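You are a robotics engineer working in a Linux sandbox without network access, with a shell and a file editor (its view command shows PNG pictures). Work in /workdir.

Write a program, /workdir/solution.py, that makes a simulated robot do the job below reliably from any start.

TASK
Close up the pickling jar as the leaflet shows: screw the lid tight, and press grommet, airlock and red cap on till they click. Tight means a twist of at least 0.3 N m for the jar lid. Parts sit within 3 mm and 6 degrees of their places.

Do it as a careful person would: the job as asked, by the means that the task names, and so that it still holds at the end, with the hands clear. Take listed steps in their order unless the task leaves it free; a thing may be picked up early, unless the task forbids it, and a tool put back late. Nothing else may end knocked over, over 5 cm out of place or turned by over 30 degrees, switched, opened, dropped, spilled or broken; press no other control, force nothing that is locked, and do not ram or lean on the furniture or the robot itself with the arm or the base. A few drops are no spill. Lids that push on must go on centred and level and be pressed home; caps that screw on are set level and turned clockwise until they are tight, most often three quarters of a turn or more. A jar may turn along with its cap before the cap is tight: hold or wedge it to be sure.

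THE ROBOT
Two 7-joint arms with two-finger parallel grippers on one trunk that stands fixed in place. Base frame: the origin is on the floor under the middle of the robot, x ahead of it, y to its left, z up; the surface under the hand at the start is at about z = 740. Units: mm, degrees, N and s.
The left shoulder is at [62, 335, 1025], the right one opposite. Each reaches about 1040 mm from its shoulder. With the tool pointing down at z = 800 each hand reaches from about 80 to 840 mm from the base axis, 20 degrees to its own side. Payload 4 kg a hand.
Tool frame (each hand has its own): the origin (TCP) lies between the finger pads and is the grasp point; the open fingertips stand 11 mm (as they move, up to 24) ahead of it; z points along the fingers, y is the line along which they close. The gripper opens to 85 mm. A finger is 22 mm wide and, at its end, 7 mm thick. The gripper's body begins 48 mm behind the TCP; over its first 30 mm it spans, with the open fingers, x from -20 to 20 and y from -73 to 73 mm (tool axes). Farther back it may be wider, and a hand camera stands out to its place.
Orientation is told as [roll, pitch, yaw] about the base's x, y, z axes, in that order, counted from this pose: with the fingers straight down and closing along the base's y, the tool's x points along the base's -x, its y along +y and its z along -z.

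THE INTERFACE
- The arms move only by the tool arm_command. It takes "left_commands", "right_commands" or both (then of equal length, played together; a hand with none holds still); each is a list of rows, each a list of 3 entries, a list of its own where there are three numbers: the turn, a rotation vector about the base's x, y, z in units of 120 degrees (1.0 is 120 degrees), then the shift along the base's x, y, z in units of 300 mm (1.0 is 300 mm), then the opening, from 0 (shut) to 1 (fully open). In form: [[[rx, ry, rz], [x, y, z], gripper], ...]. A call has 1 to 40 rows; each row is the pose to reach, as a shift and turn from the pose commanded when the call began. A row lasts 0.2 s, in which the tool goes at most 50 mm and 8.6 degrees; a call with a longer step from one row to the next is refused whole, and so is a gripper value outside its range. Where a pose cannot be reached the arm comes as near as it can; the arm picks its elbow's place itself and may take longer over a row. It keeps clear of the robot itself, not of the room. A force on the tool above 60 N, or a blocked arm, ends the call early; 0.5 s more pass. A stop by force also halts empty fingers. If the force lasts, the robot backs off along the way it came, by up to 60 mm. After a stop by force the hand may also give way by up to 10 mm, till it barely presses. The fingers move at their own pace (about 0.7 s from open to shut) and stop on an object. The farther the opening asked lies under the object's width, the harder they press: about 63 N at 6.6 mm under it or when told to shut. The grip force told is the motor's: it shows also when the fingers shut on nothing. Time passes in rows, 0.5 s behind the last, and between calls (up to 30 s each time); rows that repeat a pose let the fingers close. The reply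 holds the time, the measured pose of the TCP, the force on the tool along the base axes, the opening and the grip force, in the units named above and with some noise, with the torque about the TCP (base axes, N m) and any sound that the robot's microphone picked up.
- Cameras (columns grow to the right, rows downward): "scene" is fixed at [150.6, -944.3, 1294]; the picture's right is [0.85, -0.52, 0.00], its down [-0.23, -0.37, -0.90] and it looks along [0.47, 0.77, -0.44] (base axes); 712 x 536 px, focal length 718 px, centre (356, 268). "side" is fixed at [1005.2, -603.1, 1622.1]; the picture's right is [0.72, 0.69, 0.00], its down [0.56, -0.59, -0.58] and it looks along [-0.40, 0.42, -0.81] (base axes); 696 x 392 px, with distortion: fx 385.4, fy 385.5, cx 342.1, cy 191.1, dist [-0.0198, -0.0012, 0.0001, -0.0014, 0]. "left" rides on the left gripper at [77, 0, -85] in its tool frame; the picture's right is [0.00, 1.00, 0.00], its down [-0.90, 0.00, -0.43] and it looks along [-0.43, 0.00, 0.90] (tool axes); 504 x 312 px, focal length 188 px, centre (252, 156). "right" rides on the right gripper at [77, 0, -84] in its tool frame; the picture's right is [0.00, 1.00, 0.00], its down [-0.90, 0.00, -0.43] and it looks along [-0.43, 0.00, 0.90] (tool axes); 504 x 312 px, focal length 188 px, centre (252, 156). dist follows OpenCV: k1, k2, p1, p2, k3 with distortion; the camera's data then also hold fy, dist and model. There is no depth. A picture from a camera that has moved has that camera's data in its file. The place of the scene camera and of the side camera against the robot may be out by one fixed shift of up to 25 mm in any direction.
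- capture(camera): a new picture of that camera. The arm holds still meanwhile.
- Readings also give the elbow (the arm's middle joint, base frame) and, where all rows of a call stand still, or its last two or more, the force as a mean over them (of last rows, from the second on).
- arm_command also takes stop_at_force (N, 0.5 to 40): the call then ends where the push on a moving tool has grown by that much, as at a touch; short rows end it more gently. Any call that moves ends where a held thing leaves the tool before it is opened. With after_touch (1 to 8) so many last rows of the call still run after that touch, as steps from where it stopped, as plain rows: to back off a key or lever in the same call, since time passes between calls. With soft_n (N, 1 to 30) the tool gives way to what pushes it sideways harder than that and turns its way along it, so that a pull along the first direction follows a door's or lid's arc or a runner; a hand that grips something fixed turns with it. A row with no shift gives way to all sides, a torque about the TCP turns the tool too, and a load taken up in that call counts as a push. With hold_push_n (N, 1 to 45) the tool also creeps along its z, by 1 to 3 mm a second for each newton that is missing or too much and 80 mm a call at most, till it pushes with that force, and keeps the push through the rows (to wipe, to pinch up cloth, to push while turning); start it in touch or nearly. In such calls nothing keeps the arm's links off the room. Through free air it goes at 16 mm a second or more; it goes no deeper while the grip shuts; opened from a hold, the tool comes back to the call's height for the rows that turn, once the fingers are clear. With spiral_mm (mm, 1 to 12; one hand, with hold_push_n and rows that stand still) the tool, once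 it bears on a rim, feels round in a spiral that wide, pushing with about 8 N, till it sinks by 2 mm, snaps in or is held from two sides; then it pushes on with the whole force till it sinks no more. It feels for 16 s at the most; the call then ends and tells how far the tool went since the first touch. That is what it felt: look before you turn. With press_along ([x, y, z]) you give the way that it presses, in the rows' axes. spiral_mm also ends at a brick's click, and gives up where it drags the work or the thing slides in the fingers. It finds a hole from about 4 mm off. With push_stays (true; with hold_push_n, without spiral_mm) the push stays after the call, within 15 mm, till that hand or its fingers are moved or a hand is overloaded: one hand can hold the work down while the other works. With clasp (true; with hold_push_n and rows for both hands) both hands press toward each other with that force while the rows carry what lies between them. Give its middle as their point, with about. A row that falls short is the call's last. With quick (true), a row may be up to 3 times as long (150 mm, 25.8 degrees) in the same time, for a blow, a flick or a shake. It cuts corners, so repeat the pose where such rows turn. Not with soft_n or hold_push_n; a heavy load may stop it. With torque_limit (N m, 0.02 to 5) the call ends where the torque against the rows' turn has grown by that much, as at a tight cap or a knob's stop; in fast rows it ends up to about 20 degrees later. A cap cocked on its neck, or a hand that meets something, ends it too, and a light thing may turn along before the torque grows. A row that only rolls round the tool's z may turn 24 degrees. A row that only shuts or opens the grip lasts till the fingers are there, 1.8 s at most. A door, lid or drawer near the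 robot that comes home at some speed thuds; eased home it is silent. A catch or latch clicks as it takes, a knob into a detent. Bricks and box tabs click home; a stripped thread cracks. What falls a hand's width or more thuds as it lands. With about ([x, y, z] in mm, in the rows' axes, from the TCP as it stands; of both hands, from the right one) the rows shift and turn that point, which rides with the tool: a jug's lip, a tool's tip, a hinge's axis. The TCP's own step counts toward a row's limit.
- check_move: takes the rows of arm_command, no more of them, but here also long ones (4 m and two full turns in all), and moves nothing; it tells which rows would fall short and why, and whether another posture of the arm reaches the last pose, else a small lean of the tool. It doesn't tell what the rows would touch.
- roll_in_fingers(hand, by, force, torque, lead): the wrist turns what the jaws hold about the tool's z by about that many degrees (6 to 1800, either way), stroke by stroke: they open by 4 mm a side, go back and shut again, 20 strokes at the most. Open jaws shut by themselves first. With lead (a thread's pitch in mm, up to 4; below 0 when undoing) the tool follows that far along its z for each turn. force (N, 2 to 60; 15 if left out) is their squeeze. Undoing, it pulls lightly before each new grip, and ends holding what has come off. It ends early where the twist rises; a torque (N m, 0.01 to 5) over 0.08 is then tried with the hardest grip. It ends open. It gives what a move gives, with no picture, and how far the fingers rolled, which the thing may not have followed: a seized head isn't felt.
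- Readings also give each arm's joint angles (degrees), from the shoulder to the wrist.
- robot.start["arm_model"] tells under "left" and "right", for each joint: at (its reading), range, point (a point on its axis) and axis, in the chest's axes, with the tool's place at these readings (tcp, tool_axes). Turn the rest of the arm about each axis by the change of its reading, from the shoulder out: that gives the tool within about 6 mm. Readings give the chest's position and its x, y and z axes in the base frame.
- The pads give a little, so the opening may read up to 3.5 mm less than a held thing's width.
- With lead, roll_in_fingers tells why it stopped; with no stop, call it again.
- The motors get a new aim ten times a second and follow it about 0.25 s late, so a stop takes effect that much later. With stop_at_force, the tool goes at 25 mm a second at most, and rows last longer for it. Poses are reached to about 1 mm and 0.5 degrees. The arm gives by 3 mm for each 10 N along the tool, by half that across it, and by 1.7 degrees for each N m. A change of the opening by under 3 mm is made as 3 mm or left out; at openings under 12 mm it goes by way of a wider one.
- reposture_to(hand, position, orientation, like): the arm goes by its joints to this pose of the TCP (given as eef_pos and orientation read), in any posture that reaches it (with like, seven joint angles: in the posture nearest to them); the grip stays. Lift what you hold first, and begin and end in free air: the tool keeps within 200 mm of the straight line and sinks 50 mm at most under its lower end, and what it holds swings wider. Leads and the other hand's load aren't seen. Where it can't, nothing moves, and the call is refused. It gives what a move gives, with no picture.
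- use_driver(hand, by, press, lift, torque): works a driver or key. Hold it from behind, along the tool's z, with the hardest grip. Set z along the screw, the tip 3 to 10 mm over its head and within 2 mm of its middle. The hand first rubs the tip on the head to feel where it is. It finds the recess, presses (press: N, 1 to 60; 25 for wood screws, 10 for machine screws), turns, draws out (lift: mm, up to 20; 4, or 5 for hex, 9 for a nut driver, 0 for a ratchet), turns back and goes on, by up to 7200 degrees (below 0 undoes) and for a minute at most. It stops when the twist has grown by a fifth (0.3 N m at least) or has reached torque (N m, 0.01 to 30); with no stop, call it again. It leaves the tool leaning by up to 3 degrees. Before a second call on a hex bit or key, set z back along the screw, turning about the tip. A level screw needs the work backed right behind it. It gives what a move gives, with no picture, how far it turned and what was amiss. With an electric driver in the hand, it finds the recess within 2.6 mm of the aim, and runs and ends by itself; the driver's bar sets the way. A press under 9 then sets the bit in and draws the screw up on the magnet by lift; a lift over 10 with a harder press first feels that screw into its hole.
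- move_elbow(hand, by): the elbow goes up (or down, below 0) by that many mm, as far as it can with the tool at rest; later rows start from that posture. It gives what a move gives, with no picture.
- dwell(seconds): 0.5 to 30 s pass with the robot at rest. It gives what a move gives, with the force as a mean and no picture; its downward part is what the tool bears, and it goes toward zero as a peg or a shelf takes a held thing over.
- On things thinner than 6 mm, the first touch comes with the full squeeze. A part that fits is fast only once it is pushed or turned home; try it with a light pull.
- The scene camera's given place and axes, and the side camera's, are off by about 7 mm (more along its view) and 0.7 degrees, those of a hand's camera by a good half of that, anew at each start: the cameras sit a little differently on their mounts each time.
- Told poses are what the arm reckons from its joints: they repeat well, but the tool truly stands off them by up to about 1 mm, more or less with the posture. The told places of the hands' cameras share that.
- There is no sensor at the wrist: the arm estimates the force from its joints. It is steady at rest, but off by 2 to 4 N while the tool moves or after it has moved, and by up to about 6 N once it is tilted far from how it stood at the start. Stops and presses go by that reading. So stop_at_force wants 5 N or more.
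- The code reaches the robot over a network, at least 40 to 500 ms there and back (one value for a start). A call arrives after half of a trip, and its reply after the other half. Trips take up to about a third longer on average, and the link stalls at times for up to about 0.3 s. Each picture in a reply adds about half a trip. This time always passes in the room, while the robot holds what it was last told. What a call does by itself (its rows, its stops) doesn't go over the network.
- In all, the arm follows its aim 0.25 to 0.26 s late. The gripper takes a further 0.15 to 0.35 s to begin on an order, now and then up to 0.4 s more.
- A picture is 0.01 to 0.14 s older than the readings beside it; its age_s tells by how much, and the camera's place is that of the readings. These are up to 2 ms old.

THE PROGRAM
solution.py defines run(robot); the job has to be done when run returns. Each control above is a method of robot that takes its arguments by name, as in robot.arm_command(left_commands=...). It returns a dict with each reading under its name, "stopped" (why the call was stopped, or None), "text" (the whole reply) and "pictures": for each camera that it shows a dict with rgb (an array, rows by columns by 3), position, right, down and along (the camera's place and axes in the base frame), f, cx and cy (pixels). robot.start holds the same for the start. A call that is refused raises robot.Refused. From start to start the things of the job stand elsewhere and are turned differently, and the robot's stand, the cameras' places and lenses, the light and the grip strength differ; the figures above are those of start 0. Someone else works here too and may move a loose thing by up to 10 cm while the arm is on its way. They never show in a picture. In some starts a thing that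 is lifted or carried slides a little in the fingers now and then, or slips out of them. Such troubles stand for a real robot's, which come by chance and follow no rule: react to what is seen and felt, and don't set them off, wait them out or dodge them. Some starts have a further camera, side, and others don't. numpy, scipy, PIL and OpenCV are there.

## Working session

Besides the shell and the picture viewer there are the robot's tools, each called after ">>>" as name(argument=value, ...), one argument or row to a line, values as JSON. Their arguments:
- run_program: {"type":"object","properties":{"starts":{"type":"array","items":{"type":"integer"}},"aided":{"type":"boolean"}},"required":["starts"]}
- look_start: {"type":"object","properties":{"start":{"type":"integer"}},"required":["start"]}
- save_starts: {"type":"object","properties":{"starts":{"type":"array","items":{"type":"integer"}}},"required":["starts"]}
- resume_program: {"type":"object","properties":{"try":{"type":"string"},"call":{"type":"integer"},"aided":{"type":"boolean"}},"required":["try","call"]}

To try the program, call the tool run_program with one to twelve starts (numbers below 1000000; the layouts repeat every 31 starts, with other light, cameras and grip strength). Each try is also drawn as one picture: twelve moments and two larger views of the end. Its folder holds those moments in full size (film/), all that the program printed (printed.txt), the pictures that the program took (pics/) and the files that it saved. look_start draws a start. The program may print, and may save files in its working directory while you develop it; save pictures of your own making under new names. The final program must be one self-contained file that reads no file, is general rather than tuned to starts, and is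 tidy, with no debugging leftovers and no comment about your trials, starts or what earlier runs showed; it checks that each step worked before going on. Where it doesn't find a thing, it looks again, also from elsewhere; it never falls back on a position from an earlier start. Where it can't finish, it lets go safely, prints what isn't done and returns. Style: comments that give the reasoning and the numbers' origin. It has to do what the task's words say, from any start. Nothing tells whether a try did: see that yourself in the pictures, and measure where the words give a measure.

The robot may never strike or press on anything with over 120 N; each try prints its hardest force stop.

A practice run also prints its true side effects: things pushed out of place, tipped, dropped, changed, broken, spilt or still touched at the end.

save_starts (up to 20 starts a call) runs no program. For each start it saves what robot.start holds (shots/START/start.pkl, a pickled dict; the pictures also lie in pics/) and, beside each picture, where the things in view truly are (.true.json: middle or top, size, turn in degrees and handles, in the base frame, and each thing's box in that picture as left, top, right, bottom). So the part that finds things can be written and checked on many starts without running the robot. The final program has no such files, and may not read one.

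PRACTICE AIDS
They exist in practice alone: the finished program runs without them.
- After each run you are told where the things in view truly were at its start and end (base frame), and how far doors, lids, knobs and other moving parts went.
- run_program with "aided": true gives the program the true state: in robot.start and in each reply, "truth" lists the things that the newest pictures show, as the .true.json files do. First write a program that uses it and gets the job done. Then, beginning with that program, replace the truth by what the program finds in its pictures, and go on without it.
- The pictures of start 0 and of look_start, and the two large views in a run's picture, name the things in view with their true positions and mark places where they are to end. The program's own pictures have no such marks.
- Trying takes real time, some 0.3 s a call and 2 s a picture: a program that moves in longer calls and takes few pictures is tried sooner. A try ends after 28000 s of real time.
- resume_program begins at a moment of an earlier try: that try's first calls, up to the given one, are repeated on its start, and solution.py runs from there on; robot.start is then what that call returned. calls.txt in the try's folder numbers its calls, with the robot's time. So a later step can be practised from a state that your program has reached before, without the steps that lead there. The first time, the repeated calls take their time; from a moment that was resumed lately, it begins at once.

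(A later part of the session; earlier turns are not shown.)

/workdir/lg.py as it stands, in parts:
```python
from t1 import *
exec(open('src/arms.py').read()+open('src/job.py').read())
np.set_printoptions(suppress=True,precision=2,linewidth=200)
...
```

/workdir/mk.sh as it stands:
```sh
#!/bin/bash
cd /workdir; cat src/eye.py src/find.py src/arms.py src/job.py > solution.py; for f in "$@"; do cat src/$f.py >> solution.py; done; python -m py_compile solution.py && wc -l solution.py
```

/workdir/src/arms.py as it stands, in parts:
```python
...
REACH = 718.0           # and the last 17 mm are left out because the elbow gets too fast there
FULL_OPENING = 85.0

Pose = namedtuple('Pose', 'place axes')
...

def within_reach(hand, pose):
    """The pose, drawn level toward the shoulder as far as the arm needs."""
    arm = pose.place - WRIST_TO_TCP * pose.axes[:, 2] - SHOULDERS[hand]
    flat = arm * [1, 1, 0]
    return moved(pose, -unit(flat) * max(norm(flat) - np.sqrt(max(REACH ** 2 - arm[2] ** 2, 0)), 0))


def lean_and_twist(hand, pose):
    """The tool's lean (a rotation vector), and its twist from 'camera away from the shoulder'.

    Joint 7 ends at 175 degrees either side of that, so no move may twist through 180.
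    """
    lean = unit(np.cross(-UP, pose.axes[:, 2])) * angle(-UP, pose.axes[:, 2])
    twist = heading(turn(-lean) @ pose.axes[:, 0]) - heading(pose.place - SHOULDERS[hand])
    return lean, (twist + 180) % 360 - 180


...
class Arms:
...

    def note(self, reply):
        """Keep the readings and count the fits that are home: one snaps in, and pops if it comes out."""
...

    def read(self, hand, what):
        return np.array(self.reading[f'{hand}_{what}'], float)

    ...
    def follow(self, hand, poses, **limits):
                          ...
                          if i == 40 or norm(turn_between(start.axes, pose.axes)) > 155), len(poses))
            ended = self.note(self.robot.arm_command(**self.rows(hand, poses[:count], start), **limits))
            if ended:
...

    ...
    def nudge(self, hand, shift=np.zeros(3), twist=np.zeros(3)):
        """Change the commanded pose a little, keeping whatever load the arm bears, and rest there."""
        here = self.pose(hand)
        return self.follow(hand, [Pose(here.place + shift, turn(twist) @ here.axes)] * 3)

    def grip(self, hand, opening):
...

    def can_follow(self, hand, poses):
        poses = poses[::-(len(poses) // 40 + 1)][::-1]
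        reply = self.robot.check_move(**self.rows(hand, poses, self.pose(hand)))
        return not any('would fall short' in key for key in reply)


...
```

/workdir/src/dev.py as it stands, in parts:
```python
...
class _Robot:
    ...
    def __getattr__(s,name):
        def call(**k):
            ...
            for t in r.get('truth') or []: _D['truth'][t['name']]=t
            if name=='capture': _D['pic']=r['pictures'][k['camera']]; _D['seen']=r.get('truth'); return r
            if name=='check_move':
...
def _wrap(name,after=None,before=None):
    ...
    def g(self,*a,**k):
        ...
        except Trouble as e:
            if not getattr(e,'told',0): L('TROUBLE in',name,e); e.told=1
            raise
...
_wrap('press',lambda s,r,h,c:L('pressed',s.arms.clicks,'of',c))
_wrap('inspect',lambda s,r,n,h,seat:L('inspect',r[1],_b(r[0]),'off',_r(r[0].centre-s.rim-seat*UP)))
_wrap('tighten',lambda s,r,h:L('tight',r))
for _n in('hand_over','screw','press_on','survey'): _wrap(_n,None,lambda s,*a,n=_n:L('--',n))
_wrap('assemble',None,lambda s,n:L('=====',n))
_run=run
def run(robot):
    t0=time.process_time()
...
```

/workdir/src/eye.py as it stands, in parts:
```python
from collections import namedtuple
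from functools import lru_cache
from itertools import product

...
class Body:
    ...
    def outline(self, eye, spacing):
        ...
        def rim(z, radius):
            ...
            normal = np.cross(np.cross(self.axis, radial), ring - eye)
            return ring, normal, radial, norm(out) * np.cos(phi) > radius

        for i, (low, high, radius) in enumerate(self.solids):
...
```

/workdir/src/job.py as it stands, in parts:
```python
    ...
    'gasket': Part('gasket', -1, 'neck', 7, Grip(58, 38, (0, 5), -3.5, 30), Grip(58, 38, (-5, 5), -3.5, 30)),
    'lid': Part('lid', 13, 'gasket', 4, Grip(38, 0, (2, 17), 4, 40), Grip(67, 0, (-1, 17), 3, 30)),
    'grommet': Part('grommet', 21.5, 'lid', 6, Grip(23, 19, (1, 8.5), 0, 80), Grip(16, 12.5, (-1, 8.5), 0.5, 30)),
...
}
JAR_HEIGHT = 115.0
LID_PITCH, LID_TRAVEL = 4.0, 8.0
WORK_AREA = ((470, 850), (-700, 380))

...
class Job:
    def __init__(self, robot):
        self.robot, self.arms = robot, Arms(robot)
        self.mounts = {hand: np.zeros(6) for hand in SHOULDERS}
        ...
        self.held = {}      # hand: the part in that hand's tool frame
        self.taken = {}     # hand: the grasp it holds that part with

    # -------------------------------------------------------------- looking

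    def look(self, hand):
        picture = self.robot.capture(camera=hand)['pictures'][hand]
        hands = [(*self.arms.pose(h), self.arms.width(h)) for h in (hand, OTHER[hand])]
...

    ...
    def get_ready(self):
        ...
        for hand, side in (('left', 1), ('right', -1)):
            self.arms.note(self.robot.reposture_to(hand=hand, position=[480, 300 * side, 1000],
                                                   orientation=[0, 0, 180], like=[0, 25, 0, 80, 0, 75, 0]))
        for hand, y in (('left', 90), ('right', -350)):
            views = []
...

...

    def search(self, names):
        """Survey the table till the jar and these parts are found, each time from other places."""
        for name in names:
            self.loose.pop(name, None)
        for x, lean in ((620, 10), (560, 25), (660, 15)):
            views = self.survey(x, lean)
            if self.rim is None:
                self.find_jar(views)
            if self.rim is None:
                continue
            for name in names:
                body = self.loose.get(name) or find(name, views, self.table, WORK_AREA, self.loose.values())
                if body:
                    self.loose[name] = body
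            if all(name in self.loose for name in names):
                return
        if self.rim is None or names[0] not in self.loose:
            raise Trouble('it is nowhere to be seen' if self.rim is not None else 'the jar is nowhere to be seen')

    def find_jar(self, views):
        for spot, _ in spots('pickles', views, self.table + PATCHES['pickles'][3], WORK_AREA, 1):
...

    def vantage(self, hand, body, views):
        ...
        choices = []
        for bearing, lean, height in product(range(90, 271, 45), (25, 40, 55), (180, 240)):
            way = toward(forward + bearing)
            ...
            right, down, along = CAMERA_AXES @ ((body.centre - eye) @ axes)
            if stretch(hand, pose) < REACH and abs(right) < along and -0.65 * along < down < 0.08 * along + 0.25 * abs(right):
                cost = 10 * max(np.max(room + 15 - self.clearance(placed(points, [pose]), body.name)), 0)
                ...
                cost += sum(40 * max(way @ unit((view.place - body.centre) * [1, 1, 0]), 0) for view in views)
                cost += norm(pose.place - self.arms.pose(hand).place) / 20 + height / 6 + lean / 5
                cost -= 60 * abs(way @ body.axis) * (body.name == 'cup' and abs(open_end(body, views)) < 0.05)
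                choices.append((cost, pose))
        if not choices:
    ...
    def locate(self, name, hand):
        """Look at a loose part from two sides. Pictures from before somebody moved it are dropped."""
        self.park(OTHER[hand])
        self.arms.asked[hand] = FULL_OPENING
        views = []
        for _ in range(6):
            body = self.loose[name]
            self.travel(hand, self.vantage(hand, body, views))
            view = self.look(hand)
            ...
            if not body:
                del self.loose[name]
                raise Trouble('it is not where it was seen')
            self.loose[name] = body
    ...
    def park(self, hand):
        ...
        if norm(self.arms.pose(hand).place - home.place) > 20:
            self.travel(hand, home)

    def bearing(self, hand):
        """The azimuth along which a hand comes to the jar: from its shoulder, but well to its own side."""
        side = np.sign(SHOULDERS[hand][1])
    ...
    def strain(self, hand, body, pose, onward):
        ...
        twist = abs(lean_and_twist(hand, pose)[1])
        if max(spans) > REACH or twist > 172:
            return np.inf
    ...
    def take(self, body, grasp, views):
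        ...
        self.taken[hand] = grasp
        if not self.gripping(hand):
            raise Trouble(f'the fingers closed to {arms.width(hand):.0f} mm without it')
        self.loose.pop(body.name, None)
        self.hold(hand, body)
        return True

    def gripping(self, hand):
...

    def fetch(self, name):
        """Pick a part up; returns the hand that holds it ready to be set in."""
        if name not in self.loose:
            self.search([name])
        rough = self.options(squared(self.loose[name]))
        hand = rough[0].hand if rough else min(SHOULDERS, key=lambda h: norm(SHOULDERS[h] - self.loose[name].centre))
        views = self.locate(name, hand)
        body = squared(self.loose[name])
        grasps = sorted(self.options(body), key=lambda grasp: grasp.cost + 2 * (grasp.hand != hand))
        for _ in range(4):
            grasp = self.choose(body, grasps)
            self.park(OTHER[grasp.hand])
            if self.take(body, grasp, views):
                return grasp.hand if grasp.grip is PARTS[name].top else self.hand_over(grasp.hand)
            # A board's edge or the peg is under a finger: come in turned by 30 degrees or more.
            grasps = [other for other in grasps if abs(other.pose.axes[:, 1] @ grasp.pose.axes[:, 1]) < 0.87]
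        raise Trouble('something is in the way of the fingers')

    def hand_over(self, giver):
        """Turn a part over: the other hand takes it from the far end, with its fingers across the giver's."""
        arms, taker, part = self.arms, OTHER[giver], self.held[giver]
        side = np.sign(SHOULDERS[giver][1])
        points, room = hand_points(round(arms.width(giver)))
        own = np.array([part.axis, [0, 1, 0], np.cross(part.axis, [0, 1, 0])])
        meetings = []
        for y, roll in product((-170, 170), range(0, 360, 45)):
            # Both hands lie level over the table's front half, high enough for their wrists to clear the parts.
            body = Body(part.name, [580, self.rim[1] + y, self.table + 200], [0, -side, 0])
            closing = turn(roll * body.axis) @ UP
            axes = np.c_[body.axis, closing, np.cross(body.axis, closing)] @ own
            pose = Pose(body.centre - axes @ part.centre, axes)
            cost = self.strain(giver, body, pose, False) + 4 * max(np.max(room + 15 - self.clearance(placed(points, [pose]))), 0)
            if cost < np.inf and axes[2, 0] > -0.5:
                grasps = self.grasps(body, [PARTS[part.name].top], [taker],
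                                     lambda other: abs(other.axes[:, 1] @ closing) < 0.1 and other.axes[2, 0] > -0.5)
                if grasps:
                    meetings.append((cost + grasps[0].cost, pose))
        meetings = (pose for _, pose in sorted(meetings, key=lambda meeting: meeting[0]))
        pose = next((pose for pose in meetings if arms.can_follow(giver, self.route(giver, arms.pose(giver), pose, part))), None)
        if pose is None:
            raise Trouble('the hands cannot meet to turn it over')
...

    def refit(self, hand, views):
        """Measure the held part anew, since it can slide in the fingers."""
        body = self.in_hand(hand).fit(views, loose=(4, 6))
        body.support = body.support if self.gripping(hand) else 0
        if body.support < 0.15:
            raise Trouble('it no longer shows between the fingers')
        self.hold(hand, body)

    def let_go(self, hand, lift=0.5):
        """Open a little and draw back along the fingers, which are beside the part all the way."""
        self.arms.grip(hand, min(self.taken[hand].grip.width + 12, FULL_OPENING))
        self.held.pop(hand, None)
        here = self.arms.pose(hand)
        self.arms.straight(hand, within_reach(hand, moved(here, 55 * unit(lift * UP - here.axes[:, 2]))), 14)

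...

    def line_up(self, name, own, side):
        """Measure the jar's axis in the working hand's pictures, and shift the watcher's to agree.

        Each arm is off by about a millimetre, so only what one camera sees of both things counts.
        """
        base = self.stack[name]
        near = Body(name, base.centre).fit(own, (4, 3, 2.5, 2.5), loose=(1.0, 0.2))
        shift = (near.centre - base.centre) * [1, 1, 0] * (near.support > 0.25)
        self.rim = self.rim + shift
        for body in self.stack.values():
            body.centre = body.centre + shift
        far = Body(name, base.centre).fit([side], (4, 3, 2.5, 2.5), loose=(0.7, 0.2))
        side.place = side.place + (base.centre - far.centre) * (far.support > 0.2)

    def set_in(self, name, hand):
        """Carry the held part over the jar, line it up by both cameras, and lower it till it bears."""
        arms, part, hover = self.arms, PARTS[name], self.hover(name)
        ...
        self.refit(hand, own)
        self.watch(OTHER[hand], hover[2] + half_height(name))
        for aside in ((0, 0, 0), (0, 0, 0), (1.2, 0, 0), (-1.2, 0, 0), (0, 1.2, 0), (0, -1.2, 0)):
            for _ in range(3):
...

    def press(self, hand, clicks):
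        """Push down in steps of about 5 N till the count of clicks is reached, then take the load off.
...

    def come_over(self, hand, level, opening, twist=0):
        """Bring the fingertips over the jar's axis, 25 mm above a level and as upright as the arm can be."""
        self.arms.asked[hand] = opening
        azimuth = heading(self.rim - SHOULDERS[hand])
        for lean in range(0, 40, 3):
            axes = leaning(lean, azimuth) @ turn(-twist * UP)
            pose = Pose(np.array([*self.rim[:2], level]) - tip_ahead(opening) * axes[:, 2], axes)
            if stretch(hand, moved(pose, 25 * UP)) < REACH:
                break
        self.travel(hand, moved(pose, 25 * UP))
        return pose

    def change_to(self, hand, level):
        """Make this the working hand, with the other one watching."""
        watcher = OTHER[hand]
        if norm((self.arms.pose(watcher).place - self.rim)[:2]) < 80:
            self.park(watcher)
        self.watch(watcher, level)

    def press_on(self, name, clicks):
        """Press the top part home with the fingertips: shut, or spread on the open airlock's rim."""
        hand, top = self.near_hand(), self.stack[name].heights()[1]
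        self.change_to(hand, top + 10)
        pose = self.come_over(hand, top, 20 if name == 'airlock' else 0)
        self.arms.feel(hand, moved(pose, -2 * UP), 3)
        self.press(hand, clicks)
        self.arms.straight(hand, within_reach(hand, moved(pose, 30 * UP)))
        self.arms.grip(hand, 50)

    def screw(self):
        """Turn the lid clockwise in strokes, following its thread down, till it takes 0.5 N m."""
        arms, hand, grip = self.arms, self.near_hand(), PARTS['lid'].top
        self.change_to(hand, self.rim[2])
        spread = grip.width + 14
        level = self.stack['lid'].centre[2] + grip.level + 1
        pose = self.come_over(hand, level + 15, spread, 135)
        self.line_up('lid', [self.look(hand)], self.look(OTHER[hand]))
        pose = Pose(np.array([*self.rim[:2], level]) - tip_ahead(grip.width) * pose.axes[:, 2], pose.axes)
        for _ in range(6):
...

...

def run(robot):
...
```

View /workdir/v/a.png

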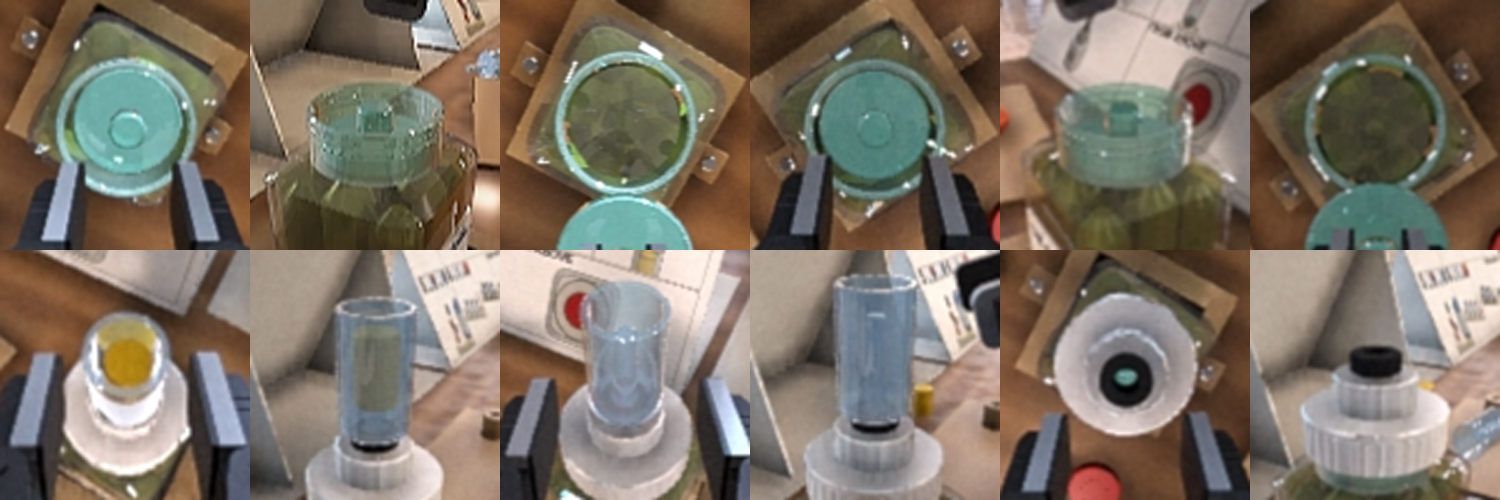

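```bash
cd /workdir && cp -r src src_v2 && python - <<'EOF'
def sub(s,a,b,new):
    i=s.index(a); j=s.index(b,i); return s[:i]+new+s[j:]
def rep(s,a,b):
    assert s.count(a)==1,(a,s.count(a)); return s.replace(a,b)
# ---------------- arms
s=open('src/arms.py').read()
s=rep(s,'''FULL_OPENING = 85.0
''','''FOLDED = 290.0          # the elbow is at its end at 243
UPPER_ARM, FOREARM = 420.8, 314.3
FULL_OPENING = 85.0
''')
s=rep(s,'''def within_reach(hand, pose):
    """The pose, drawn level toward the shoulder as far as the arm needs."""
    arm = pose.place - WRIST_TO_TCP * pose.axes[:, 2] - SHOULDERS[hand]
    flat = arm * [1, 1, 0]
    return moved(pose, -unit(flat) * max(norm(flat) - np.sqrt(max(REACH ** 2 - arm[2] ** 2, 0)), 0))
''','''def within_reach(hand, pose):
    """The pose, shifted level toward or away from the shoulder as far as the arm needs."""
    arm = pose.place - WRIST_TO_TCP * pose.axes[:, 2] - SHOULDERS[hand]
    flat = arm * [1, 1, 0]
    nearest, farthest = (np.sqrt(max(span ** 2 - arm[2] ** 2, 0)) for span in (FOLDED, REACH))
    return moved(pose, unit(flat) * (np.clip(norm(flat), nearest, farthest) - norm(flat)))


def wrist_bend(hand, pose):
    """Joint 6 with the elbow up. Near zero the wrist is singular, and the arm can come out of it twisted."""
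    arm = pose.place - WRIST_TO_TCP * pose.axes[:, 2] - SHOULDERS[hand]
    at_wrist = np.arccos(np.clip((FOREARM ** 2 + arm @ arm - UPPER_ARM ** 2) / (2 * FOREARM * norm(arm)), -1, 1))
    sideways = unit(np.cross(UP, arm))
    forearm = turn(np.degrees(at_wrist) * sideways) @ arm
    return angle(forearm, pose.axes[:, 2]) * np.sign(np.cross(forearm, pose.axes[:, 2]) @ sideways)
''')
s=sub(s,'    def note(self, reply):','    def read(','''    def call(self, control, **arguments):
        """Make a call and count the fits that are home: one snaps in, and pops if it comes out."""
        try:
            reply = getattr(self.robot, control)(**arguments)
        except self.robot.Refused as refusal:
            raise Trouble(f'the robot refused a call ({refusal})') from None
        heard = str(reply.get('heard'))
        self.clicks += heard.count('snap') - heard.count('pop')
        return reply

    def move(self, control, **arguments):
        """Make a call that moves; returns why it ended early, or None."""
        self.reading = self.call(control, **arguments)
        return self.reading['stopped'] or next((key for key in self.reading if 'out of reach' in key), None)

''')
s=rep(s,"self.note(self.robot.arm_command(**self.rows(hand, poses[:count], start), **limits))","self.move('arm_command', **self.rows(hand, poses[:count], start), **limits)")
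s=rep(s,"self.robot.check_move(**self.rows(hand, poses, self.pose(hand)))","self.call('check_move', **self.rows(hand, poses, self.pose(hand)))")
s=rep(s,'''        here = self.pose(hand)
        return self.follow(hand, [Pose(here.place + shift, turn(twist) @ here.axes)] * 3)
''','''        here, count = self.pose(hand), int(max(norm(shift) / 20, norm(twist) / 8)) + 1
        shares = [*np.arange(1, count + 1) / count, 1, 1]
        return self.follow(hand, [Pose(here.place + share * shift, turn(share * twist) @ here.axes) for share in shares])
''')
s=rep(s,'''    def can_follow(''','''    def untwist(self, hand, place):
        """Go by the joints to a place, fingers down, in the posture with the elbow up and joint 7 mid-range."""
        self.move('reposture_to', hand=hand, position=list(map(float, place)), orientation=[0, 0, 180],
                  like=[0, 25, 0, 80, 0, 75, 0])

    def twisted(self, hand):
        return np.abs(self.read(hand, 'joint angles')[[2, 4]]).max() > 60

    def can_follow(''')
open('src/arms.py','w').write(s)

# ---------------- job
s=open('src/job.py').read()
s=rep(s,'''JAR_HEIGHT = 115.0
''','''PUSH_FITS = ('grommet', 'airlock', 'cap')
ATTEMPTS = 6
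JAR_HEIGHT = 115.0
''')
s=rep(s,"'lid': Part('lid', 13, 'gasket', 4,","'lid': Part('lid', 13, 'gasket', 4,")
s=rep(s,'''        self.taken = {}     # hand: the grasp it holds that part with
''','''        self.taken = {}     # hand: the grasp it holds that part with
        self.vacated = []   # where parts have been picked from the table
        self.mistaken = []  # what looked like a part from afar, but not from near
        self.stations = cycle(((620, 10), (560, 25), (660, 15)))
''')
s=rep(s,"self.robot.capture(camera=hand)","self.arms.call('capture', camera=hand)")
s=rep(s,"        self.robot, self.arms = robot, Arms(robot)","        self.arms = Arms(robot)")
s=rep(s,'''            self.arms.note(self.robot.reposture_to(hand=hand, position=[480, 300 * side, 1000],
                                                   orientation=[0, 0, 180], like=[0, 25, 0, 80, 0, 75, 0]))
''','''            self.arms.untwist(hand, [480, 300 * side, 1000])
''')
s=sub(s,'    def search(self, names):','    def find_jar','''    def search(self, names):
        """Survey the table till the jar and the first of these parts are found, each time from other places."""
        for _ in range(3):
            views = self.survey(*next(self.stations))
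            if self.rim is None:
                self.find_jar(views)
            if self.rim is None:
                continue
            for name in names:
                known = [*self.loose.values(), *(body for body in self.mistaken if body.name == name)]
                body = self.loose.get(name) or find(name, views, self.table, WORK_AREA, known)
                if body:
                    self.loose[name] = body
            self.mistaken = []
            if names[0] in self.loose:
                return
        raise Trouble('it is nowhere to be seen' if self.stack else 'the jar is nowhere to be seen')

''')
s=rep(s,"product(range(90, 271, 45), (25, 40, 55), (180, 240))","product(range(90, 271, 45), (10, 25, 40, 55), (180, 240))")
s=rep(s,"            if stretch(hand, pose) < REACH and abs(right) < along and -0.65 * along < down < 0.08 * along + 0.25 * abs(right):",
"""            in_view = abs(right) < along and -0.65 * along < down < 0.08 * along + 0.25 * abs(right)
            if in_view and FOLDED < stretch(hand, pose) < REACH:""")
s=rep(s,"height / 6 + lean / 5\n","height / 6 + lean / 5\n                cost += max(25 - wrist_bend(hand, pose), 0)\n")
s=rep(s,'''        self.park(OTHER[hand])
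        self.arms.asked[hand] = FULL_OPENING
        views = []
''','''        self.park(OTHER[hand])
        if self.arms.twisted(hand):
            self.park(hand)
        self.arms.asked[hand] = FULL_OPENING
        views = []
''')
s=rep(s,'''                del self.loose[name]
''','''                self.mistaken.append(self.loose.pop(name))
''')
s=rep(s,'''            self.travel(hand, home)
''','''            self.travel(hand, home)
        if self.arms.twisted(hand):
            self.arms.untwist(hand, home.place)
''')
s=rep(s,"if max(spans) > REACH or twist > 172:","if max(spans) > REACH or min(spans) < FOLDED or twist > 172:")
s=rep(s,'''        if not self.gripping(hand):
            raise Trouble(f'the fingers closed to {arms.width(hand):.0f} mm without it')
        self.loose.pop(body.name, None)
''','''        if not self.gripping(hand):
            width = arms.width(hand)
            self.let_go(hand, 0)
            raise Trouble(f'the fingers closed to {width:.0f} mm without it')
        self.loose.pop(body.name, None)
''')
s=sub(s,'    def fetch(self, name):','    def hand_over','''    def fetch(self, name):
        """Pick a part up from the table; returns the hand that holds it ready to be set in."""
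        rough = self.options(squared(self.loose[name]))
        hand = rough[0].hand if rough else nearest_hand(self.loose[name].centre)
        views = self.locate(name, hand)
        body = squared(self.loose[name])
        grasps = sorted(self.options(body), key=lambda grasp: grasp.cost + 2 * (grasp.hand != hand))
        for _ in range(4):
            grasp = self.choose(body, grasps)
            self.park(OTHER[grasp.hand])
            if self.take(body, grasp, views):
                self.vacated.append(body.centre)
                return grasp.hand if grasp.grip is PARTS[name].top else self.hand_over(grasp.hand)
            # A board's edge or the peg is under a finger: come in turned by 30 degrees or more.
            grasps = [other for other in grasps if abs(other.pose.axes[:, 1] @ grasp.pose.axes[:, 1]) < 0.87]
        raise Trouble('something is in the way of the fingers')

    def lift_off(self, body):
        """Take a part that sits wrongly on the jar and draw it up, unless it holds fast."""
        grasp = self.choose(body, self.grasps(body, [PARTS[body.name].top], [nearest_hand(self.rim)]))
        hand = grasp.hand
        if not self.take(body, grasp, [self.look(OTHER[hand])]):
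            raise Trouble('the fingers do not get round it')
        rise = max(self.hover(body.name)[2] - body.centre[2], 5)
        if self.arms.feel(hand, moved(self.arms.pose(hand), rise * UP), 2.5) > 3:
            self.let_go(hand)
            raise Trouble('it sticks')
        return hand

    def put_down(self, hand):
        """Lay the held part where one has lain, on its end or its side, whichever keeps the fingers steeper."""
        part = self.held[hand]
        lean = (np.degrees(np.arctan2(part.axis[0], -part.axis[2])) + 45) % 90 - 45
        points, _ = hand_points(FULL_OPENING)
        choices = []
        for spot in self.vacated:
            axes = leaning(lean, heading(spot - SHOULDERS[hand]))
            body = Body(part.name, spot, axes @ part.axis)
            pose = Pose(spot + (self.table - 1 - body.heights()[0]) * UP - axes @ part.centre, axes)
            room = min(self.clearance(np.vstack([body.skin(), *placed(points, [pose])])).min(), spot[0] - TABLE_EDGE, 30)
            choices.append((max(stretch(hand, moved(pose, 40 * UP)) - REACH, 0) - room, pose))
        pose = min(choices, key=lambda choice: choice[0])[1]
        self.park(OTHER[hand])
        self.travel(hand, moved(pose, 40 * UP))
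        self.arms.feel(hand, pose, 4)
        self.loose[part.name] = self.in_hand(hand)
        self.let_go(hand)

    def empty_hands(self):
        for hand in list(self.held):
            if self.gripping(hand):
                self.put_down(hand)
            else:
                self.let_go(hand)

''')
s=sub(s,'    def refit(self, hand, views):','    def let_go','''    def refit(self, hand, views):
        """Measure the held part anew, since it can slide and turn between the pads."""
        if not self.gripping(hand):
            raise Trouble('it slipped out of the fingers')
        old, (x, y, z) = self.in_hand(hand), self.arms.pose(hand).axes.T
        guesses = [Body(old.name, old.centre + shift, turn(tilt * y) @ old.axis, old.squash) for shift, tilt in
                   ((0, 0), (0, 15), (0, -15), (7 * x, 0), (-7 * x, 0), (7 * z, 0), (-7 * z, 0))]
        body = max((guess.fit(views, loose=(4, 6)) for guess in guesses),
                   key=lambda body: body.support - 0.004 * norm(body.centre - old.centre) - 0.002 * angle(body.axis, old.axis))
        if body.support < 0.15:
            raise Trouble('it no longer shows between the fingers')
        self.hold(hand, body)

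''')
s=sub(s,'    def line_up(','    def set_in','''    def line_up(self, name, own, side):
        """Measure the jar's axis in the working hand's pictures, and shift the watcher's to agree.

        Each arm is off by about a millimetre, so only what one camera sees of both things counts.
        """
        base, reaches = self.stack[name], (4, 3, 2.5, 2.5)
        near = Body(name, base.centre).fit(own, reaches, loose=(1.0, 0.2))
        both = Body(name, near.centre).fit([*own, side], reaches, loose=(1.0, 0.2))
        shift = np.r_[near.centre[:2], both.centre[2]] - base.centre if near.support > 0.25 else 0
        self.rim = self.rim + shift
        for body in self.stack.values():
            body.centre = body.centre + shift
        far = Body(name, base.centre).fit([side], reaches, loose=(0.7, 0.2))
        side.place = side.place + (base.centre - far.centre) * (far.support > 0.2)

''')
s=rep(s,"        self.watch(OTHER[hand], hover[2] + half_height(name))\n        for aside","        self.watch(OTHER[hand], hover[2] + half_height(name))\n        for aside")
s=s[:s.index('    def press(self, hand, clicks):')]+'''    def come_over(self, hand, level, opening, twist=0):
        """Bring the fingertips 25 mm over a level on the jar's axis, with the other hand watching.

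        Returns the pose at that level, which is as upright as the arm can be.
        """
        watcher = OTHER[hand]
        if norm((self.arms.pose(watcher).place - self.rim)[:2]) < 80:
            self.park(watcher)
        if self.arms.twisted(hand):
            self.park(hand)
        self.arms.asked[hand] = opening
        for lean in range(0, 40, 3):
            axes = leaning(lean, heading(self.rim - SHOULDERS[hand])) @ turn(-twist * UP)
            pose = Pose(np.array([*self.rim[:2], level]) - tip_ahead(opening) * axes[:, 2], axes)
            if stretch(hand, moved(pose, 25 * UP)) < REACH:
                break
        self.travel(hand, moved(pose, 25 * UP))
        self.watch(watcher, level + 10)
        return pose

    def press(self, hand, clicks):
        """Push down 3 mm (3 to 4 N) at a time till the count of clicks is reached, then take the load off.

        The arm twists and drifts sideways under load, which would pry the fit, so each step undoes that.
        """
        arms = self.arms
        arms.nudge(hand)
        axes, rest = arms.pose(hand).axes, arms.read(hand, 'contact_force')
        shift, twist = np.zeros(3), np.zeros(3)
        for _ in range(25):
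            push = arms.read(hand, 'contact_force') - rest
            if arms.clicks >= clicks or push[2] > 47:       # push fits take 45 N at most; at 60 the robot stops
                break
            step, undo = np.r_[0.2 * push[:2], -3], 0.5 * turn_between(arms.pose(hand).axes, axes)
            if arms.nudge(hand, step, undo):
                return
            shift, twist = shift + step, twist + undo
        arms.nudge(hand, -shift, -twist)

    def press_on(self, name, clicks):
        """Press the top part home with the fingertips: shut, or spread on the open airlock's rim.

        A part that is still gripped cannot follow the jerk of the click, and may pop out again.
        """
        hand = nearest_hand(self.rim)
        pose = self.come_over(hand, self.stack[name].heights()[1], 20 if name == 'airlock' else 0)
        self.arms.feel(hand, moved(pose, -3 * UP), 3)
        self.press(hand, clicks)
        self.arms.straight(hand, within_reach(hand, moved(pose, 30 * UP)))
        self.arms.grip(hand, 50)

    def screw(self):
        """Turn the lid clockwise in strokes of 270 degrees, following its thread down, till it is tight."""
        arms, hand, grip = self.arms, nearest_hand(self.rim), PARTS['lid'].top
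        spread, level = grip.width + 14, self.stack['lid'].centre[2] + grip.level + 1
        pose = self.come_over(hand, level + 15, spread, 135)
        self.line_up('lid', [self.look(hand)], self.look(OTHER[hand]))
        pose = Pose(np.array([*self.rim[:2], level]) - tip_ahead(grip.width) * pose.axes[:, 2], pose.axes)
        idle = []
        try:
            for _ in range(6):
                if arms.feel(hand, pose, 5) > 3:
                    raise Trouble('the fingers do not get round the lid')
                idle.append(arms.read(hand, 'torque')[2])
                arms.grip(hand, 0)
                stroke = [Pose(pose.place - LID_PITCH * a / 360 * UP, turn(-a * UP) @ pose.axes) for a in range(10, 271, 10)]
                if arms.follow(hand, stroke, torque_limit=0.35) and self.tighten(hand, np.mean(idle)):
                    return
                arms.grip(hand, spread)
                here = arms.pose(hand)
                pose = moved(pose, (here.place[2] - pose.place[2]) * UP)
                back = heading(pose.axes[:, 0]) - heading(here.axes[:, 0])
                arms.go(hand, [Pose(here.place, here.axes @ turn(-a * UP)) for a in np.linspace(0, back % 360, 15)[1:]])
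            raise Trouble('it does not get tight')
        finally:
            arms.grip(hand, spread)
            arms.straight(hand, moved(arms.pose(hand), 35 * UP))

    def tighten(self, hand, idle):
        """Turn on by degrees till the twist at rest reads 0.6 N m twice: the task's 0.3, and the reading's error."""
        twists = [0.0]
        while min(twists[-2:]) < 0.6 and len(twists) < 25:
            self.arms.nudge(hand, twist=-0.7 * UP)
            twists.append(self.arms.read(hand, 'torque')[2] - idle)
        self.arms.nudge(hand, twist=1.7 * max(twists[-1], 0) * UP)
        return min(twists[-2:]) >= 0.6

    # -------------------------------------------------------------- checking

    def inspect(self, name, hand, low, high):
        """Check with both cameras that a part sits level on the jar's axis, between two heights over its seat.

        If so it joins the stack. If it shows there but sits wrongly, it counts as loose.
        """
        self.stack.pop(name, None)
        seat = Body(name, self.rim + PARTS[name].seat * UP)
        views = [self.look(hand), self.look(OTHER[hand])]
        if name not in ('gasket', 'lid'):
            self.line_up('lid' if 'lid' in self.stack else 'neck', views[:1], views[1])
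        for view in views:
            view.hiding = view.hiding * (name not in ('weight', 'cup'))
        guesses = [Body(name, seat.centre + rise * UP) for rise in np.arange(low, high + 20, 5)]
        body = max((guess.fit(views, loose=(4, 6)) for guess in guesses), key=lambda body: body.support)
        off, size = body.centre - seat.centre, max(half_height(name), seat.solids[0][2])
        if name in ('weight', 'cup') and body.support < 0.35:
            # Inside glass their edges hardly show, but their colour does, through the opening.
            _, top, radius = seat.solids[0]
            uv, _ = views[0].project(seat.centre + top * UP + 0.5 * radius * circle(UP, 16))
            body, seated = seat, views[0].sample(views[0].likeness(name), uv).mean() > 0.5
        else:
            # The fit's tilt is good to about 2 mm at the rim, which on the grommet is more than 6 degrees.
            seated = (body.support > 0.2 and norm(off[:2]) < 3 and low - 3 < off[2] < high + 3
                      and angle(body.axis, UP) < max(6, 130 / size))
        if seated:
            self.stack[name] = Body(name, [*self.rim[:2], body.centre[2]])
            return
        if body.support > 0.3:
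            self.loose[name] = body
        raise Trouble('it sits askew' if name in self.loose else 'it does not show on the jar')

    def on_jar(self, name):
        return name in self.loose and self.loose[name].centre[2] > self.rim[2] - 20

    def retrieve(self, name):
        """Find a part that was lost: on the jar if the hand that had it is there, or else on the table."""
        hand = min(SHOULDERS, key=lambda h: norm((self.arms.pose(h).place - self.rim)[:2]))
        if norm((self.arms.pose(hand).place - self.rim)[:2]) < 80:
            self.come_over(hand, self.hover(name)[2] + half_height(name), 50)
            with suppress(Trouble):
                self.inspect(name, hand, 0, PARTS[name].slack)
        if name not in self.stack and name not in self.loose:
            self.search([name])

    # -------------------------------------------------------------- the steps

    def put_on(self, name):
        hand = self.lift_off(self.loose[name]) if self.on_jar(name) else self.fetch(name)
        self.clicks = self.arms.clicks + 1
        self.set_in(name, hand)
        self.let_go(hand)
        if name == 'cup':
            self.come_over(hand, self.stack['airlock'].heights()[1] + 10, 50)
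        self.inspect(name, hand, 0, PARTS[name].slack * (name in (*PUSH_FITS, 'lid')))

    def fasten(self, name):
        hand = nearest_hand(self.rim)
        if name == 'lid':
            self.screw()
            self.inspect(name, hand, -LID_TRAVEL, -LID_TRAVEL)
        elif name in PUSH_FITS:
            self.press_on(name, self.clicks)
            self.inspect(name, hand, 0, 0)
            if self.arms.clicks < self.clicks:
                self.loose[name] = self.stack.pop(name)
                raise Trouble('it does not click')

    def assemble(self, name):
        """Do one step of the leaflet, going on from wherever a mishap leaves the part."""
        for _ in range(ATTEMPTS):
            try:
                self.empty_hands()
                if name not in self.stack and name not in self.loose:
                    self.retrieve(name)
                if name not in self.stack:
                    self.put_on(name)
                self.fasten(name)
                return True
            except Trouble as trouble:
                print(f'{PARTS[name].label}: {trouble}')
        return False

    def stand_clear(self):
        with suppress(Trouble):
            self.empty_hands()
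        for hand in SHOULDERS:
            with suppress(Trouble):
                if hand in self.held:
                    here = self.arms.pose(hand)
                    self.arms.feel(hand, moved(here, (self.table - here.place[2]) * UP), 5)
                    self.let_go(hand)
                self.park(hand)


def nearest_hand(place):
    return min(SHOULDERS, key=lambda hand: norm(SHOULDERS[hand] - place))


'''+s[s.index('def around('):s.index('def run(')]+'''def run(robot):
    job, steps = Job(robot), list(PARTS)
    try:
        job.get_ready()
        job.search(steps)
        while steps and job.assemble(steps[0]):
            steps.pop(0)
    except Trouble as trouble:
        print(trouble)
    job.stand_clear()
    print('Not done: ' + ', '.join(PARTS[name].label for name in steps) if steps else 'The jar is closed up.')
'''
s=rep(s,"WORK_AREA = (","TABLE_EDGE = 500.0\nWORK_AREA = (")
s=rep(s,"        self.stations = cycle","        self.clicks = 0     # the count of clicks at which the part being fitted is home\n        self.stations = cycle")
s=rep(s,'''        self.arms.asked[hand] = FULL_OPENING
        self.travel(hand, Pose(eye - axes @ CAMERA_PLACE, axes))
''','''        self.arms.asked[hand] = FULL_OPENING
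        if norm(self.arms.pose(hand).place + axes @ CAMERA_PLACE - eye) > 22:
            self.travel(hand, Pose(eye - axes @ CAMERA_PLACE, axes))
''')
open('src/job.py','w').write(s)
s=open('src/eye.py').read()
s=s.replace("from functools import lru_cache\nfrom itertools import product","from contextlib import suppress\nfrom functools import lru_cache\nfrom itertools import cycle, product")
open('src/eye.py','w').write(s)
s=open('src/dev.py').read()
s=sub(s,"_wrap('inspect'","_wrap('tighten'",'''_wrap('inspect',lambda s,r,n,*a:L('inspect ok',_b(s.stack[n]),'seen',_b(_D.get('best'))))
_wrap('put_down',None,lambda s,h:L('-- put_down',h))
''')
s=rep(s,"lambda s,r,h:L('tight',r)","lambda s,r,h,i:L('tight',r,f'idle {i:.2f}')")
s=rep(s,"('hand_over','screw','press_on','survey')","('hand_over','screw','press_on','survey','lift_off','retrieve')")
s=rep(s,"_run=run\n",'''_fit=Body.fit
def fit(self,*a,**k):
    r=_fit(self,*a,**k)
    if _D['ctx'] and _D['ctx'][-1].startswith('inspect') and (_D.get('bn')!=_D['n'] or r.support>_D['best'].support): _D['best']=r; _D['bn']=_D['n']
    return r
Body.fit=fit
_run=run
''')
s=rep(s,"if not getattr(e,'told',0): L('TROUBLE in',name,e); e.told=1","if not getattr(e,'told',0): L('TROUBLE in',name,e,_b(_D.get('best')) if name=='inspect' else ''); e.told=1")
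s=rep(s,"            if name=='capture':","            if name in('capture','check_move') and r.get('heard'): L('HEARD in',name,r['heard'])\n            if name=='capture':")
s=rep(s,"            return r\n        return call","            if r.get('heard'): L('HEARD',r['heard'],'F',_r(r[h+'_contact_force']))\n            if name=='reposture_to' and _D['n']>2: L('-- untwist',h)\n            return r\n        return call")
open('src/dev.py','w').write(s)
EOF
./mk.sh dev && python - <<'EOF'
from lg import *
for h,p,o,q in (('right',[569,-228,835],(25,2),8),('right',[700,-100,932],(0,20),91),('right',[688,-106,945],(70,28),-46),('left',[449,385,980],(25,0),30),('right',[540,-229,821],(10,15),30)):
    print(wrist_bend(h,Pose(np.array(p,float),leaning(*o))),q)
EOF
python -m pyflakes solution.py 2>&1 | head
```

```text
1447 solution.py
9.451944098703008 8
91.52279381422504 91
-50.54078966736979 -46
29.62913609872871 30
28.720398398856815 30
python3.13: No module named pyflakes
```

```bash
cd /workdir && python - <<'EOF'
def sub(s,a,b,new):
    i=s.index(a); j=s.index(b,i); return s[:i]+new+s[j:]
def rep(s,a,b):
    assert s.count(a)==1,(a,s.count(a)); return s.replace(a,b)
s=open('src/job.py').read()
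s=sub(s,'    def screw(self):','    def tighten','''    def turn_lid(self, sense, strokes):
        """Turn the lid clockwise (sense 1) or back (-1), following its thread; returns the strokes it took.

        A stroke is 270 degrees, which joint 7 can do with 40 to spare at either end. Clockwise it ends when tight.
        """
        arms, hand, grip = self.arms, nearest_hand(self.rim), PARTS['lid'].top
        spread = grip.width + 14
        pose = self.come_over(hand, self.stack['lid'].heights()[1] + 3, spread, 135 * sense)
        lid, _ = self.inspect('lid', hand, -LID_TRAVEL, PARTS['lid'].slack)
        if lid.support < 0.2:
            raise Trouble('it does not show on the jar')
        self.stack['lid'] = Body('lid', [*self.rim[:2], lid.centre[2]])
        pose = Pose(lid.centre + (grip.level + 1) * UP - tip_ahead(grip.width) * pose.axes[:, 2], pose.axes)
        idle = []
        try:
            for stroke in range(1, strokes + 1):
                if arms.feel(hand, pose, 5) > 3:
                    raise Trouble('the fingers do not get round the lid')
                idle.append(arms.read(hand, 'torque')[2])
                arms.grip(hand, 0)
                rows = [Pose(pose.place - LID_PITCH * a / 360 * UP, turn(-a * UP) @ pose.axes) for a in sense * np.arange(10, 271, 10)]
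                if sense < 0:
                    arms.follow(hand, rows)
                elif arms.follow(hand, rows, torque_limit=0.35) and self.tighten(hand, np.mean(idle)):
                    return stroke
                arms.grip(hand, spread)
                here = arms.pose(hand)
                gone = (sense * (heading(pose.axes[:, 0]) - heading(here.axes[:, 0])) + 45) % 360 - 45
                arms.go(hand, [Pose(here.place, here.axes @ turn(-a * UP)) for a in sense * np.linspace(0, gone, 15)[1:]])
                pose = moved(pose, (here.place[2] - pose.place[2]) * UP)
            if sense > 0:
                raise Trouble('it does not get tight')
            return strokes
        finally:
            arms.grip(hand, spread)
            arms.straight(hand, moved(arms.pose(hand), 35 * UP))

''')
s=sub(s,'    def inspect(self','    def on_jar','''    def inspect(self, name, hand, low, high):
        """The part as both cameras see it, and whether it is level on the jar's axis, so far over its seat."""
        seat = Body(name, self.rim + PARTS[name].seat * UP)
        views = [self.look(hand), self.look(OTHER[hand])]
        if name not in ('gasket', 'lid'):
            self.line_up('lid' if 'lid' in self.stack else 'neck', views[:1], views[1])
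        in_glass = name in ('weight', 'cup')
        for view in views:
            view.hiding = view.hiding * (not in_glass)
        guesses = [Body(name, seat.centre + rise * UP) for rise in np.arange(low, high + 20, 5)]
        body = max((guess.fit(views, loose=(4, 6)) for guess in guesses),
                   key=lambda body: body.support - 0.005 * norm(body.centre - seat.centre))
        off, (_, top, radius) = body.centre - seat.centre, seat.solids[0]
        if in_glass and body.support < 0.35:
            # Through glass its edges hardly show, but its colour does, through the opening.
            uv, _ = views[0].project(seat.centre + top * UP + 0.5 * radius * circle(UP, 16))
            return seat, views[0].sample(views[0].likeness(name), uv).mean() > 0.5
        # The fit's tilt is good to about 2 mm at the rim, which on the grommet is more than 6 degrees.
        level = angle(body.axis, UP) < max(6, 130 / max(radius, half_height(name)))
        return body, body.support > 0.15 and level and norm(off[:2]) < 3 and low - 3 < off[2] < high + 3

    def check_set(self, name, hand):
        """Add a part that was let go to the stack. If it shows on the jar but sits wrongly, it is loose again."""
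        self.stack.pop(name, None)
        body, seated = self.inspect(name, hand, 0, PARTS[name].slack * (name in (*PUSH_FITS, 'lid')))
        if seated:
            self.stack[name] = Body(name, [*self.rim[:2], body.centre[2]])
        elif body.support > 0.3:
            self.loose[name] = body
            raise Trouble('it sits askew')
        else:
            raise Trouble('it does not show on the jar')

''')
s=rep(s,"self.inspect(name, hand, 0, PARTS[name].slack)\n        if name not in self.stack and","self.check_set(name, hand)\n        if name not in self.stack and")
s=sub(s,"        self.inspect(name, hand, 0, PARTS[name].slack * (name in (*PUSH_FITS, 'lid')))\n\n    def fasten",'    def assemble','''        self.check_set(name, hand)

    def screw_down(self):
        """A lid that binds before it is down and level is cross-threaded, and is taken back off its thread."""
        hand, strokes = nearest_hand(self.rim), self.turn_lid(1, 6)
        lid, seated = self.inspect('lid', hand, -LID_TRAVEL, -LID_TRAVEL)
        if not seated:
            self.turn_lid(-1, strokes)
            self.check_set('lid', hand)
            raise Trouble('it bound before it was down')
        self.stack['lid'] = Body('lid', [*self.rim[:2], lid.centre[2]])
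        self.rim[2] = lid.centre[2] + LID_TRAVEL - PARTS['lid'].seat

    def click_home(self, name):
        if self.arms.clicks < self.clicks:
            self.press_on(name, self.clicks)
        if self.arms.clicks < self.clicks:
            self.check_set(name, nearest_hand(self.rim))
            self.loose[name] = self.stack.pop(name)
            raise Trouble('it does not click')
        self.stack[name] = Body(name, self.rim + PARTS[name].seat * UP)

''')
s=rep(s,"                self.fasten(name)\n","""                if name == 'lid':
                    self.screw_down()
                elif name in PUSH_FITS:
                    self.click_home(name)
""")
s=rep(s,"        self.arms.straight(hand, within_reach(hand, moved(pose, 30 * UP)))\n        self.arms.grip(hand, 50)\n","        self.arms.asked[hand] = 50\n        self.arms.straight(hand, within_reach(hand, moved(pose, 30 * UP)))\n") if 0 else s
open('src/job.py','w').write(s)
s=open('src/dev.py').read()
s=sub(s,"_wrap('inspect'","_wrap('put_down'",'''_wrap('inspect',lambda s,r,n,*a:L('inspect',r[1],_b(_D['best']),'off',_r(_D['best'].centre-s.rim-PARTS[n].seat*UP)))
''')
s=rep(s,"'hand_over','screw',","'hand_over','turn_lid',")
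s=rep(s,"_b(_D.get('best')) if name=='inspect' else ''","''")
open('src/dev.py','w').write(s)
EOF
./mk.sh dev; cp solution.py /tmp/sol_dev.py
cat src/eye.py src/find.py src/arms.py src/job.py > solution.py; cat >> solution.py <<'EOF'
def run(robot):
    a=Arms(robot); p=a.pose('right')
    print(a.follow('right',[Pose(p.place,p.axes@turn([1,0,0]).T@turn(-x*UP)@turn([1,0,0])) for x in np.arange(1,4)*-19.3]),a.reading['time_s'])
    print(robot.capture(camera='left').keys())
EOF
```

```text
1470 solution.py
```

>>> run_program(
  starts=[0],
  aided=true,
)

```text
start 0: the program ran to its end; ended at 2 s after 2 calls; force stops 0; side effects: none; picture: runs/013_start0/film.png
truly, at the start (base frame, mm): glass weight middle [558.0, 132.0, 757.0], turned -83.0 degrees; jar gasket middle [604.0, 24.0, 753.0], turned -100.0 degrees; float cup middle [790.0, -284.0, 756.0], turned -157.0 degrees; jar lid middle [541.0, -130.0, 757.0], turned 109.0 degrees; grommet middle [686.0, -463.0, 756.0], turned 171.0 degrees; airlock middle [751.0, -572.0, 757.0], turned -16.0 degrees; airlock cap middle [594.0, -319.0, 746.0], turned -33.0 degrees; airlock board middle [649.0, -481.0, 757.0], turned -70.0 degrees; pickling jar middle [700.0, -200.0, 797.0], turned -90.0 degrees; lid board middle [655.0, 24.0, 744.0], turned -83.0 degrees; spout middle [576.0, -725.0, 801.0], turned -90.0 degrees; carbon cartridge middle [685.0, -695.0, 785.0], turned -90.0 degrees
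truly, at the end (base frame, mm): glass weight middle [558.0, 132.0, 757.0], turned -83.0 degrees; jar gasket middle [604.0, 24.0, 753.0], turned -100.0 degrees; float cup middle [790.0, -284.0, 756.0], turned -157.0 degrees; jar lid middle [541.0, -130.0, 757.0], turned 109.0 degrees; grommet middle [686.0, -463.0, 756.0], turned 171.0 degrees; airlock middle [751.0, -572.0, 757.0], turned -16.0 degrees; airlock cap middle [594.0, -319.0, 746.0], turned -33.0 degrees; airlock board middle [649.0, -481.0, 757.0], turned -70.0 degrees; pickling jar middle [700.0, -200.0, 797.0], turned -90.0 degrees; lid board middle [655.0, 24.0, 744.0], turned -83.0 degrees; spout middle [576.0, -725.0, 801.0], turned -90.0 degrees; carbon cartridge middle [685.0, -695.0, 785.0], turned -90.0 degrees
None 1.9
dict_keys(['stopped', 'text', 'taken', 'truth', 'pictures'])
```

```bash
cd /workdir && ./mk.sh dev
cat > ev.sh <<'EOF'
#!/bin/bash
# ev.sh RUNPREFIX [regex]: key events of each run
for d in runs/$1*/; do n=${d##*start}; n=${n%/}; echo "== $d L$((n%31)) $(tail -1 $d/dbg.txt)"; grep -v '  \. ' $d/dbg.txt | grep -E "${2:-TROUBLE|Traceback|Error|untwist|put_down|lift_off|retrieve|inspect False|take False|pop|thud|crack}" | cut -c1-${3:-190}; done
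EOF
chmod +x ev.sh
```

```text
1470 solution.py
```

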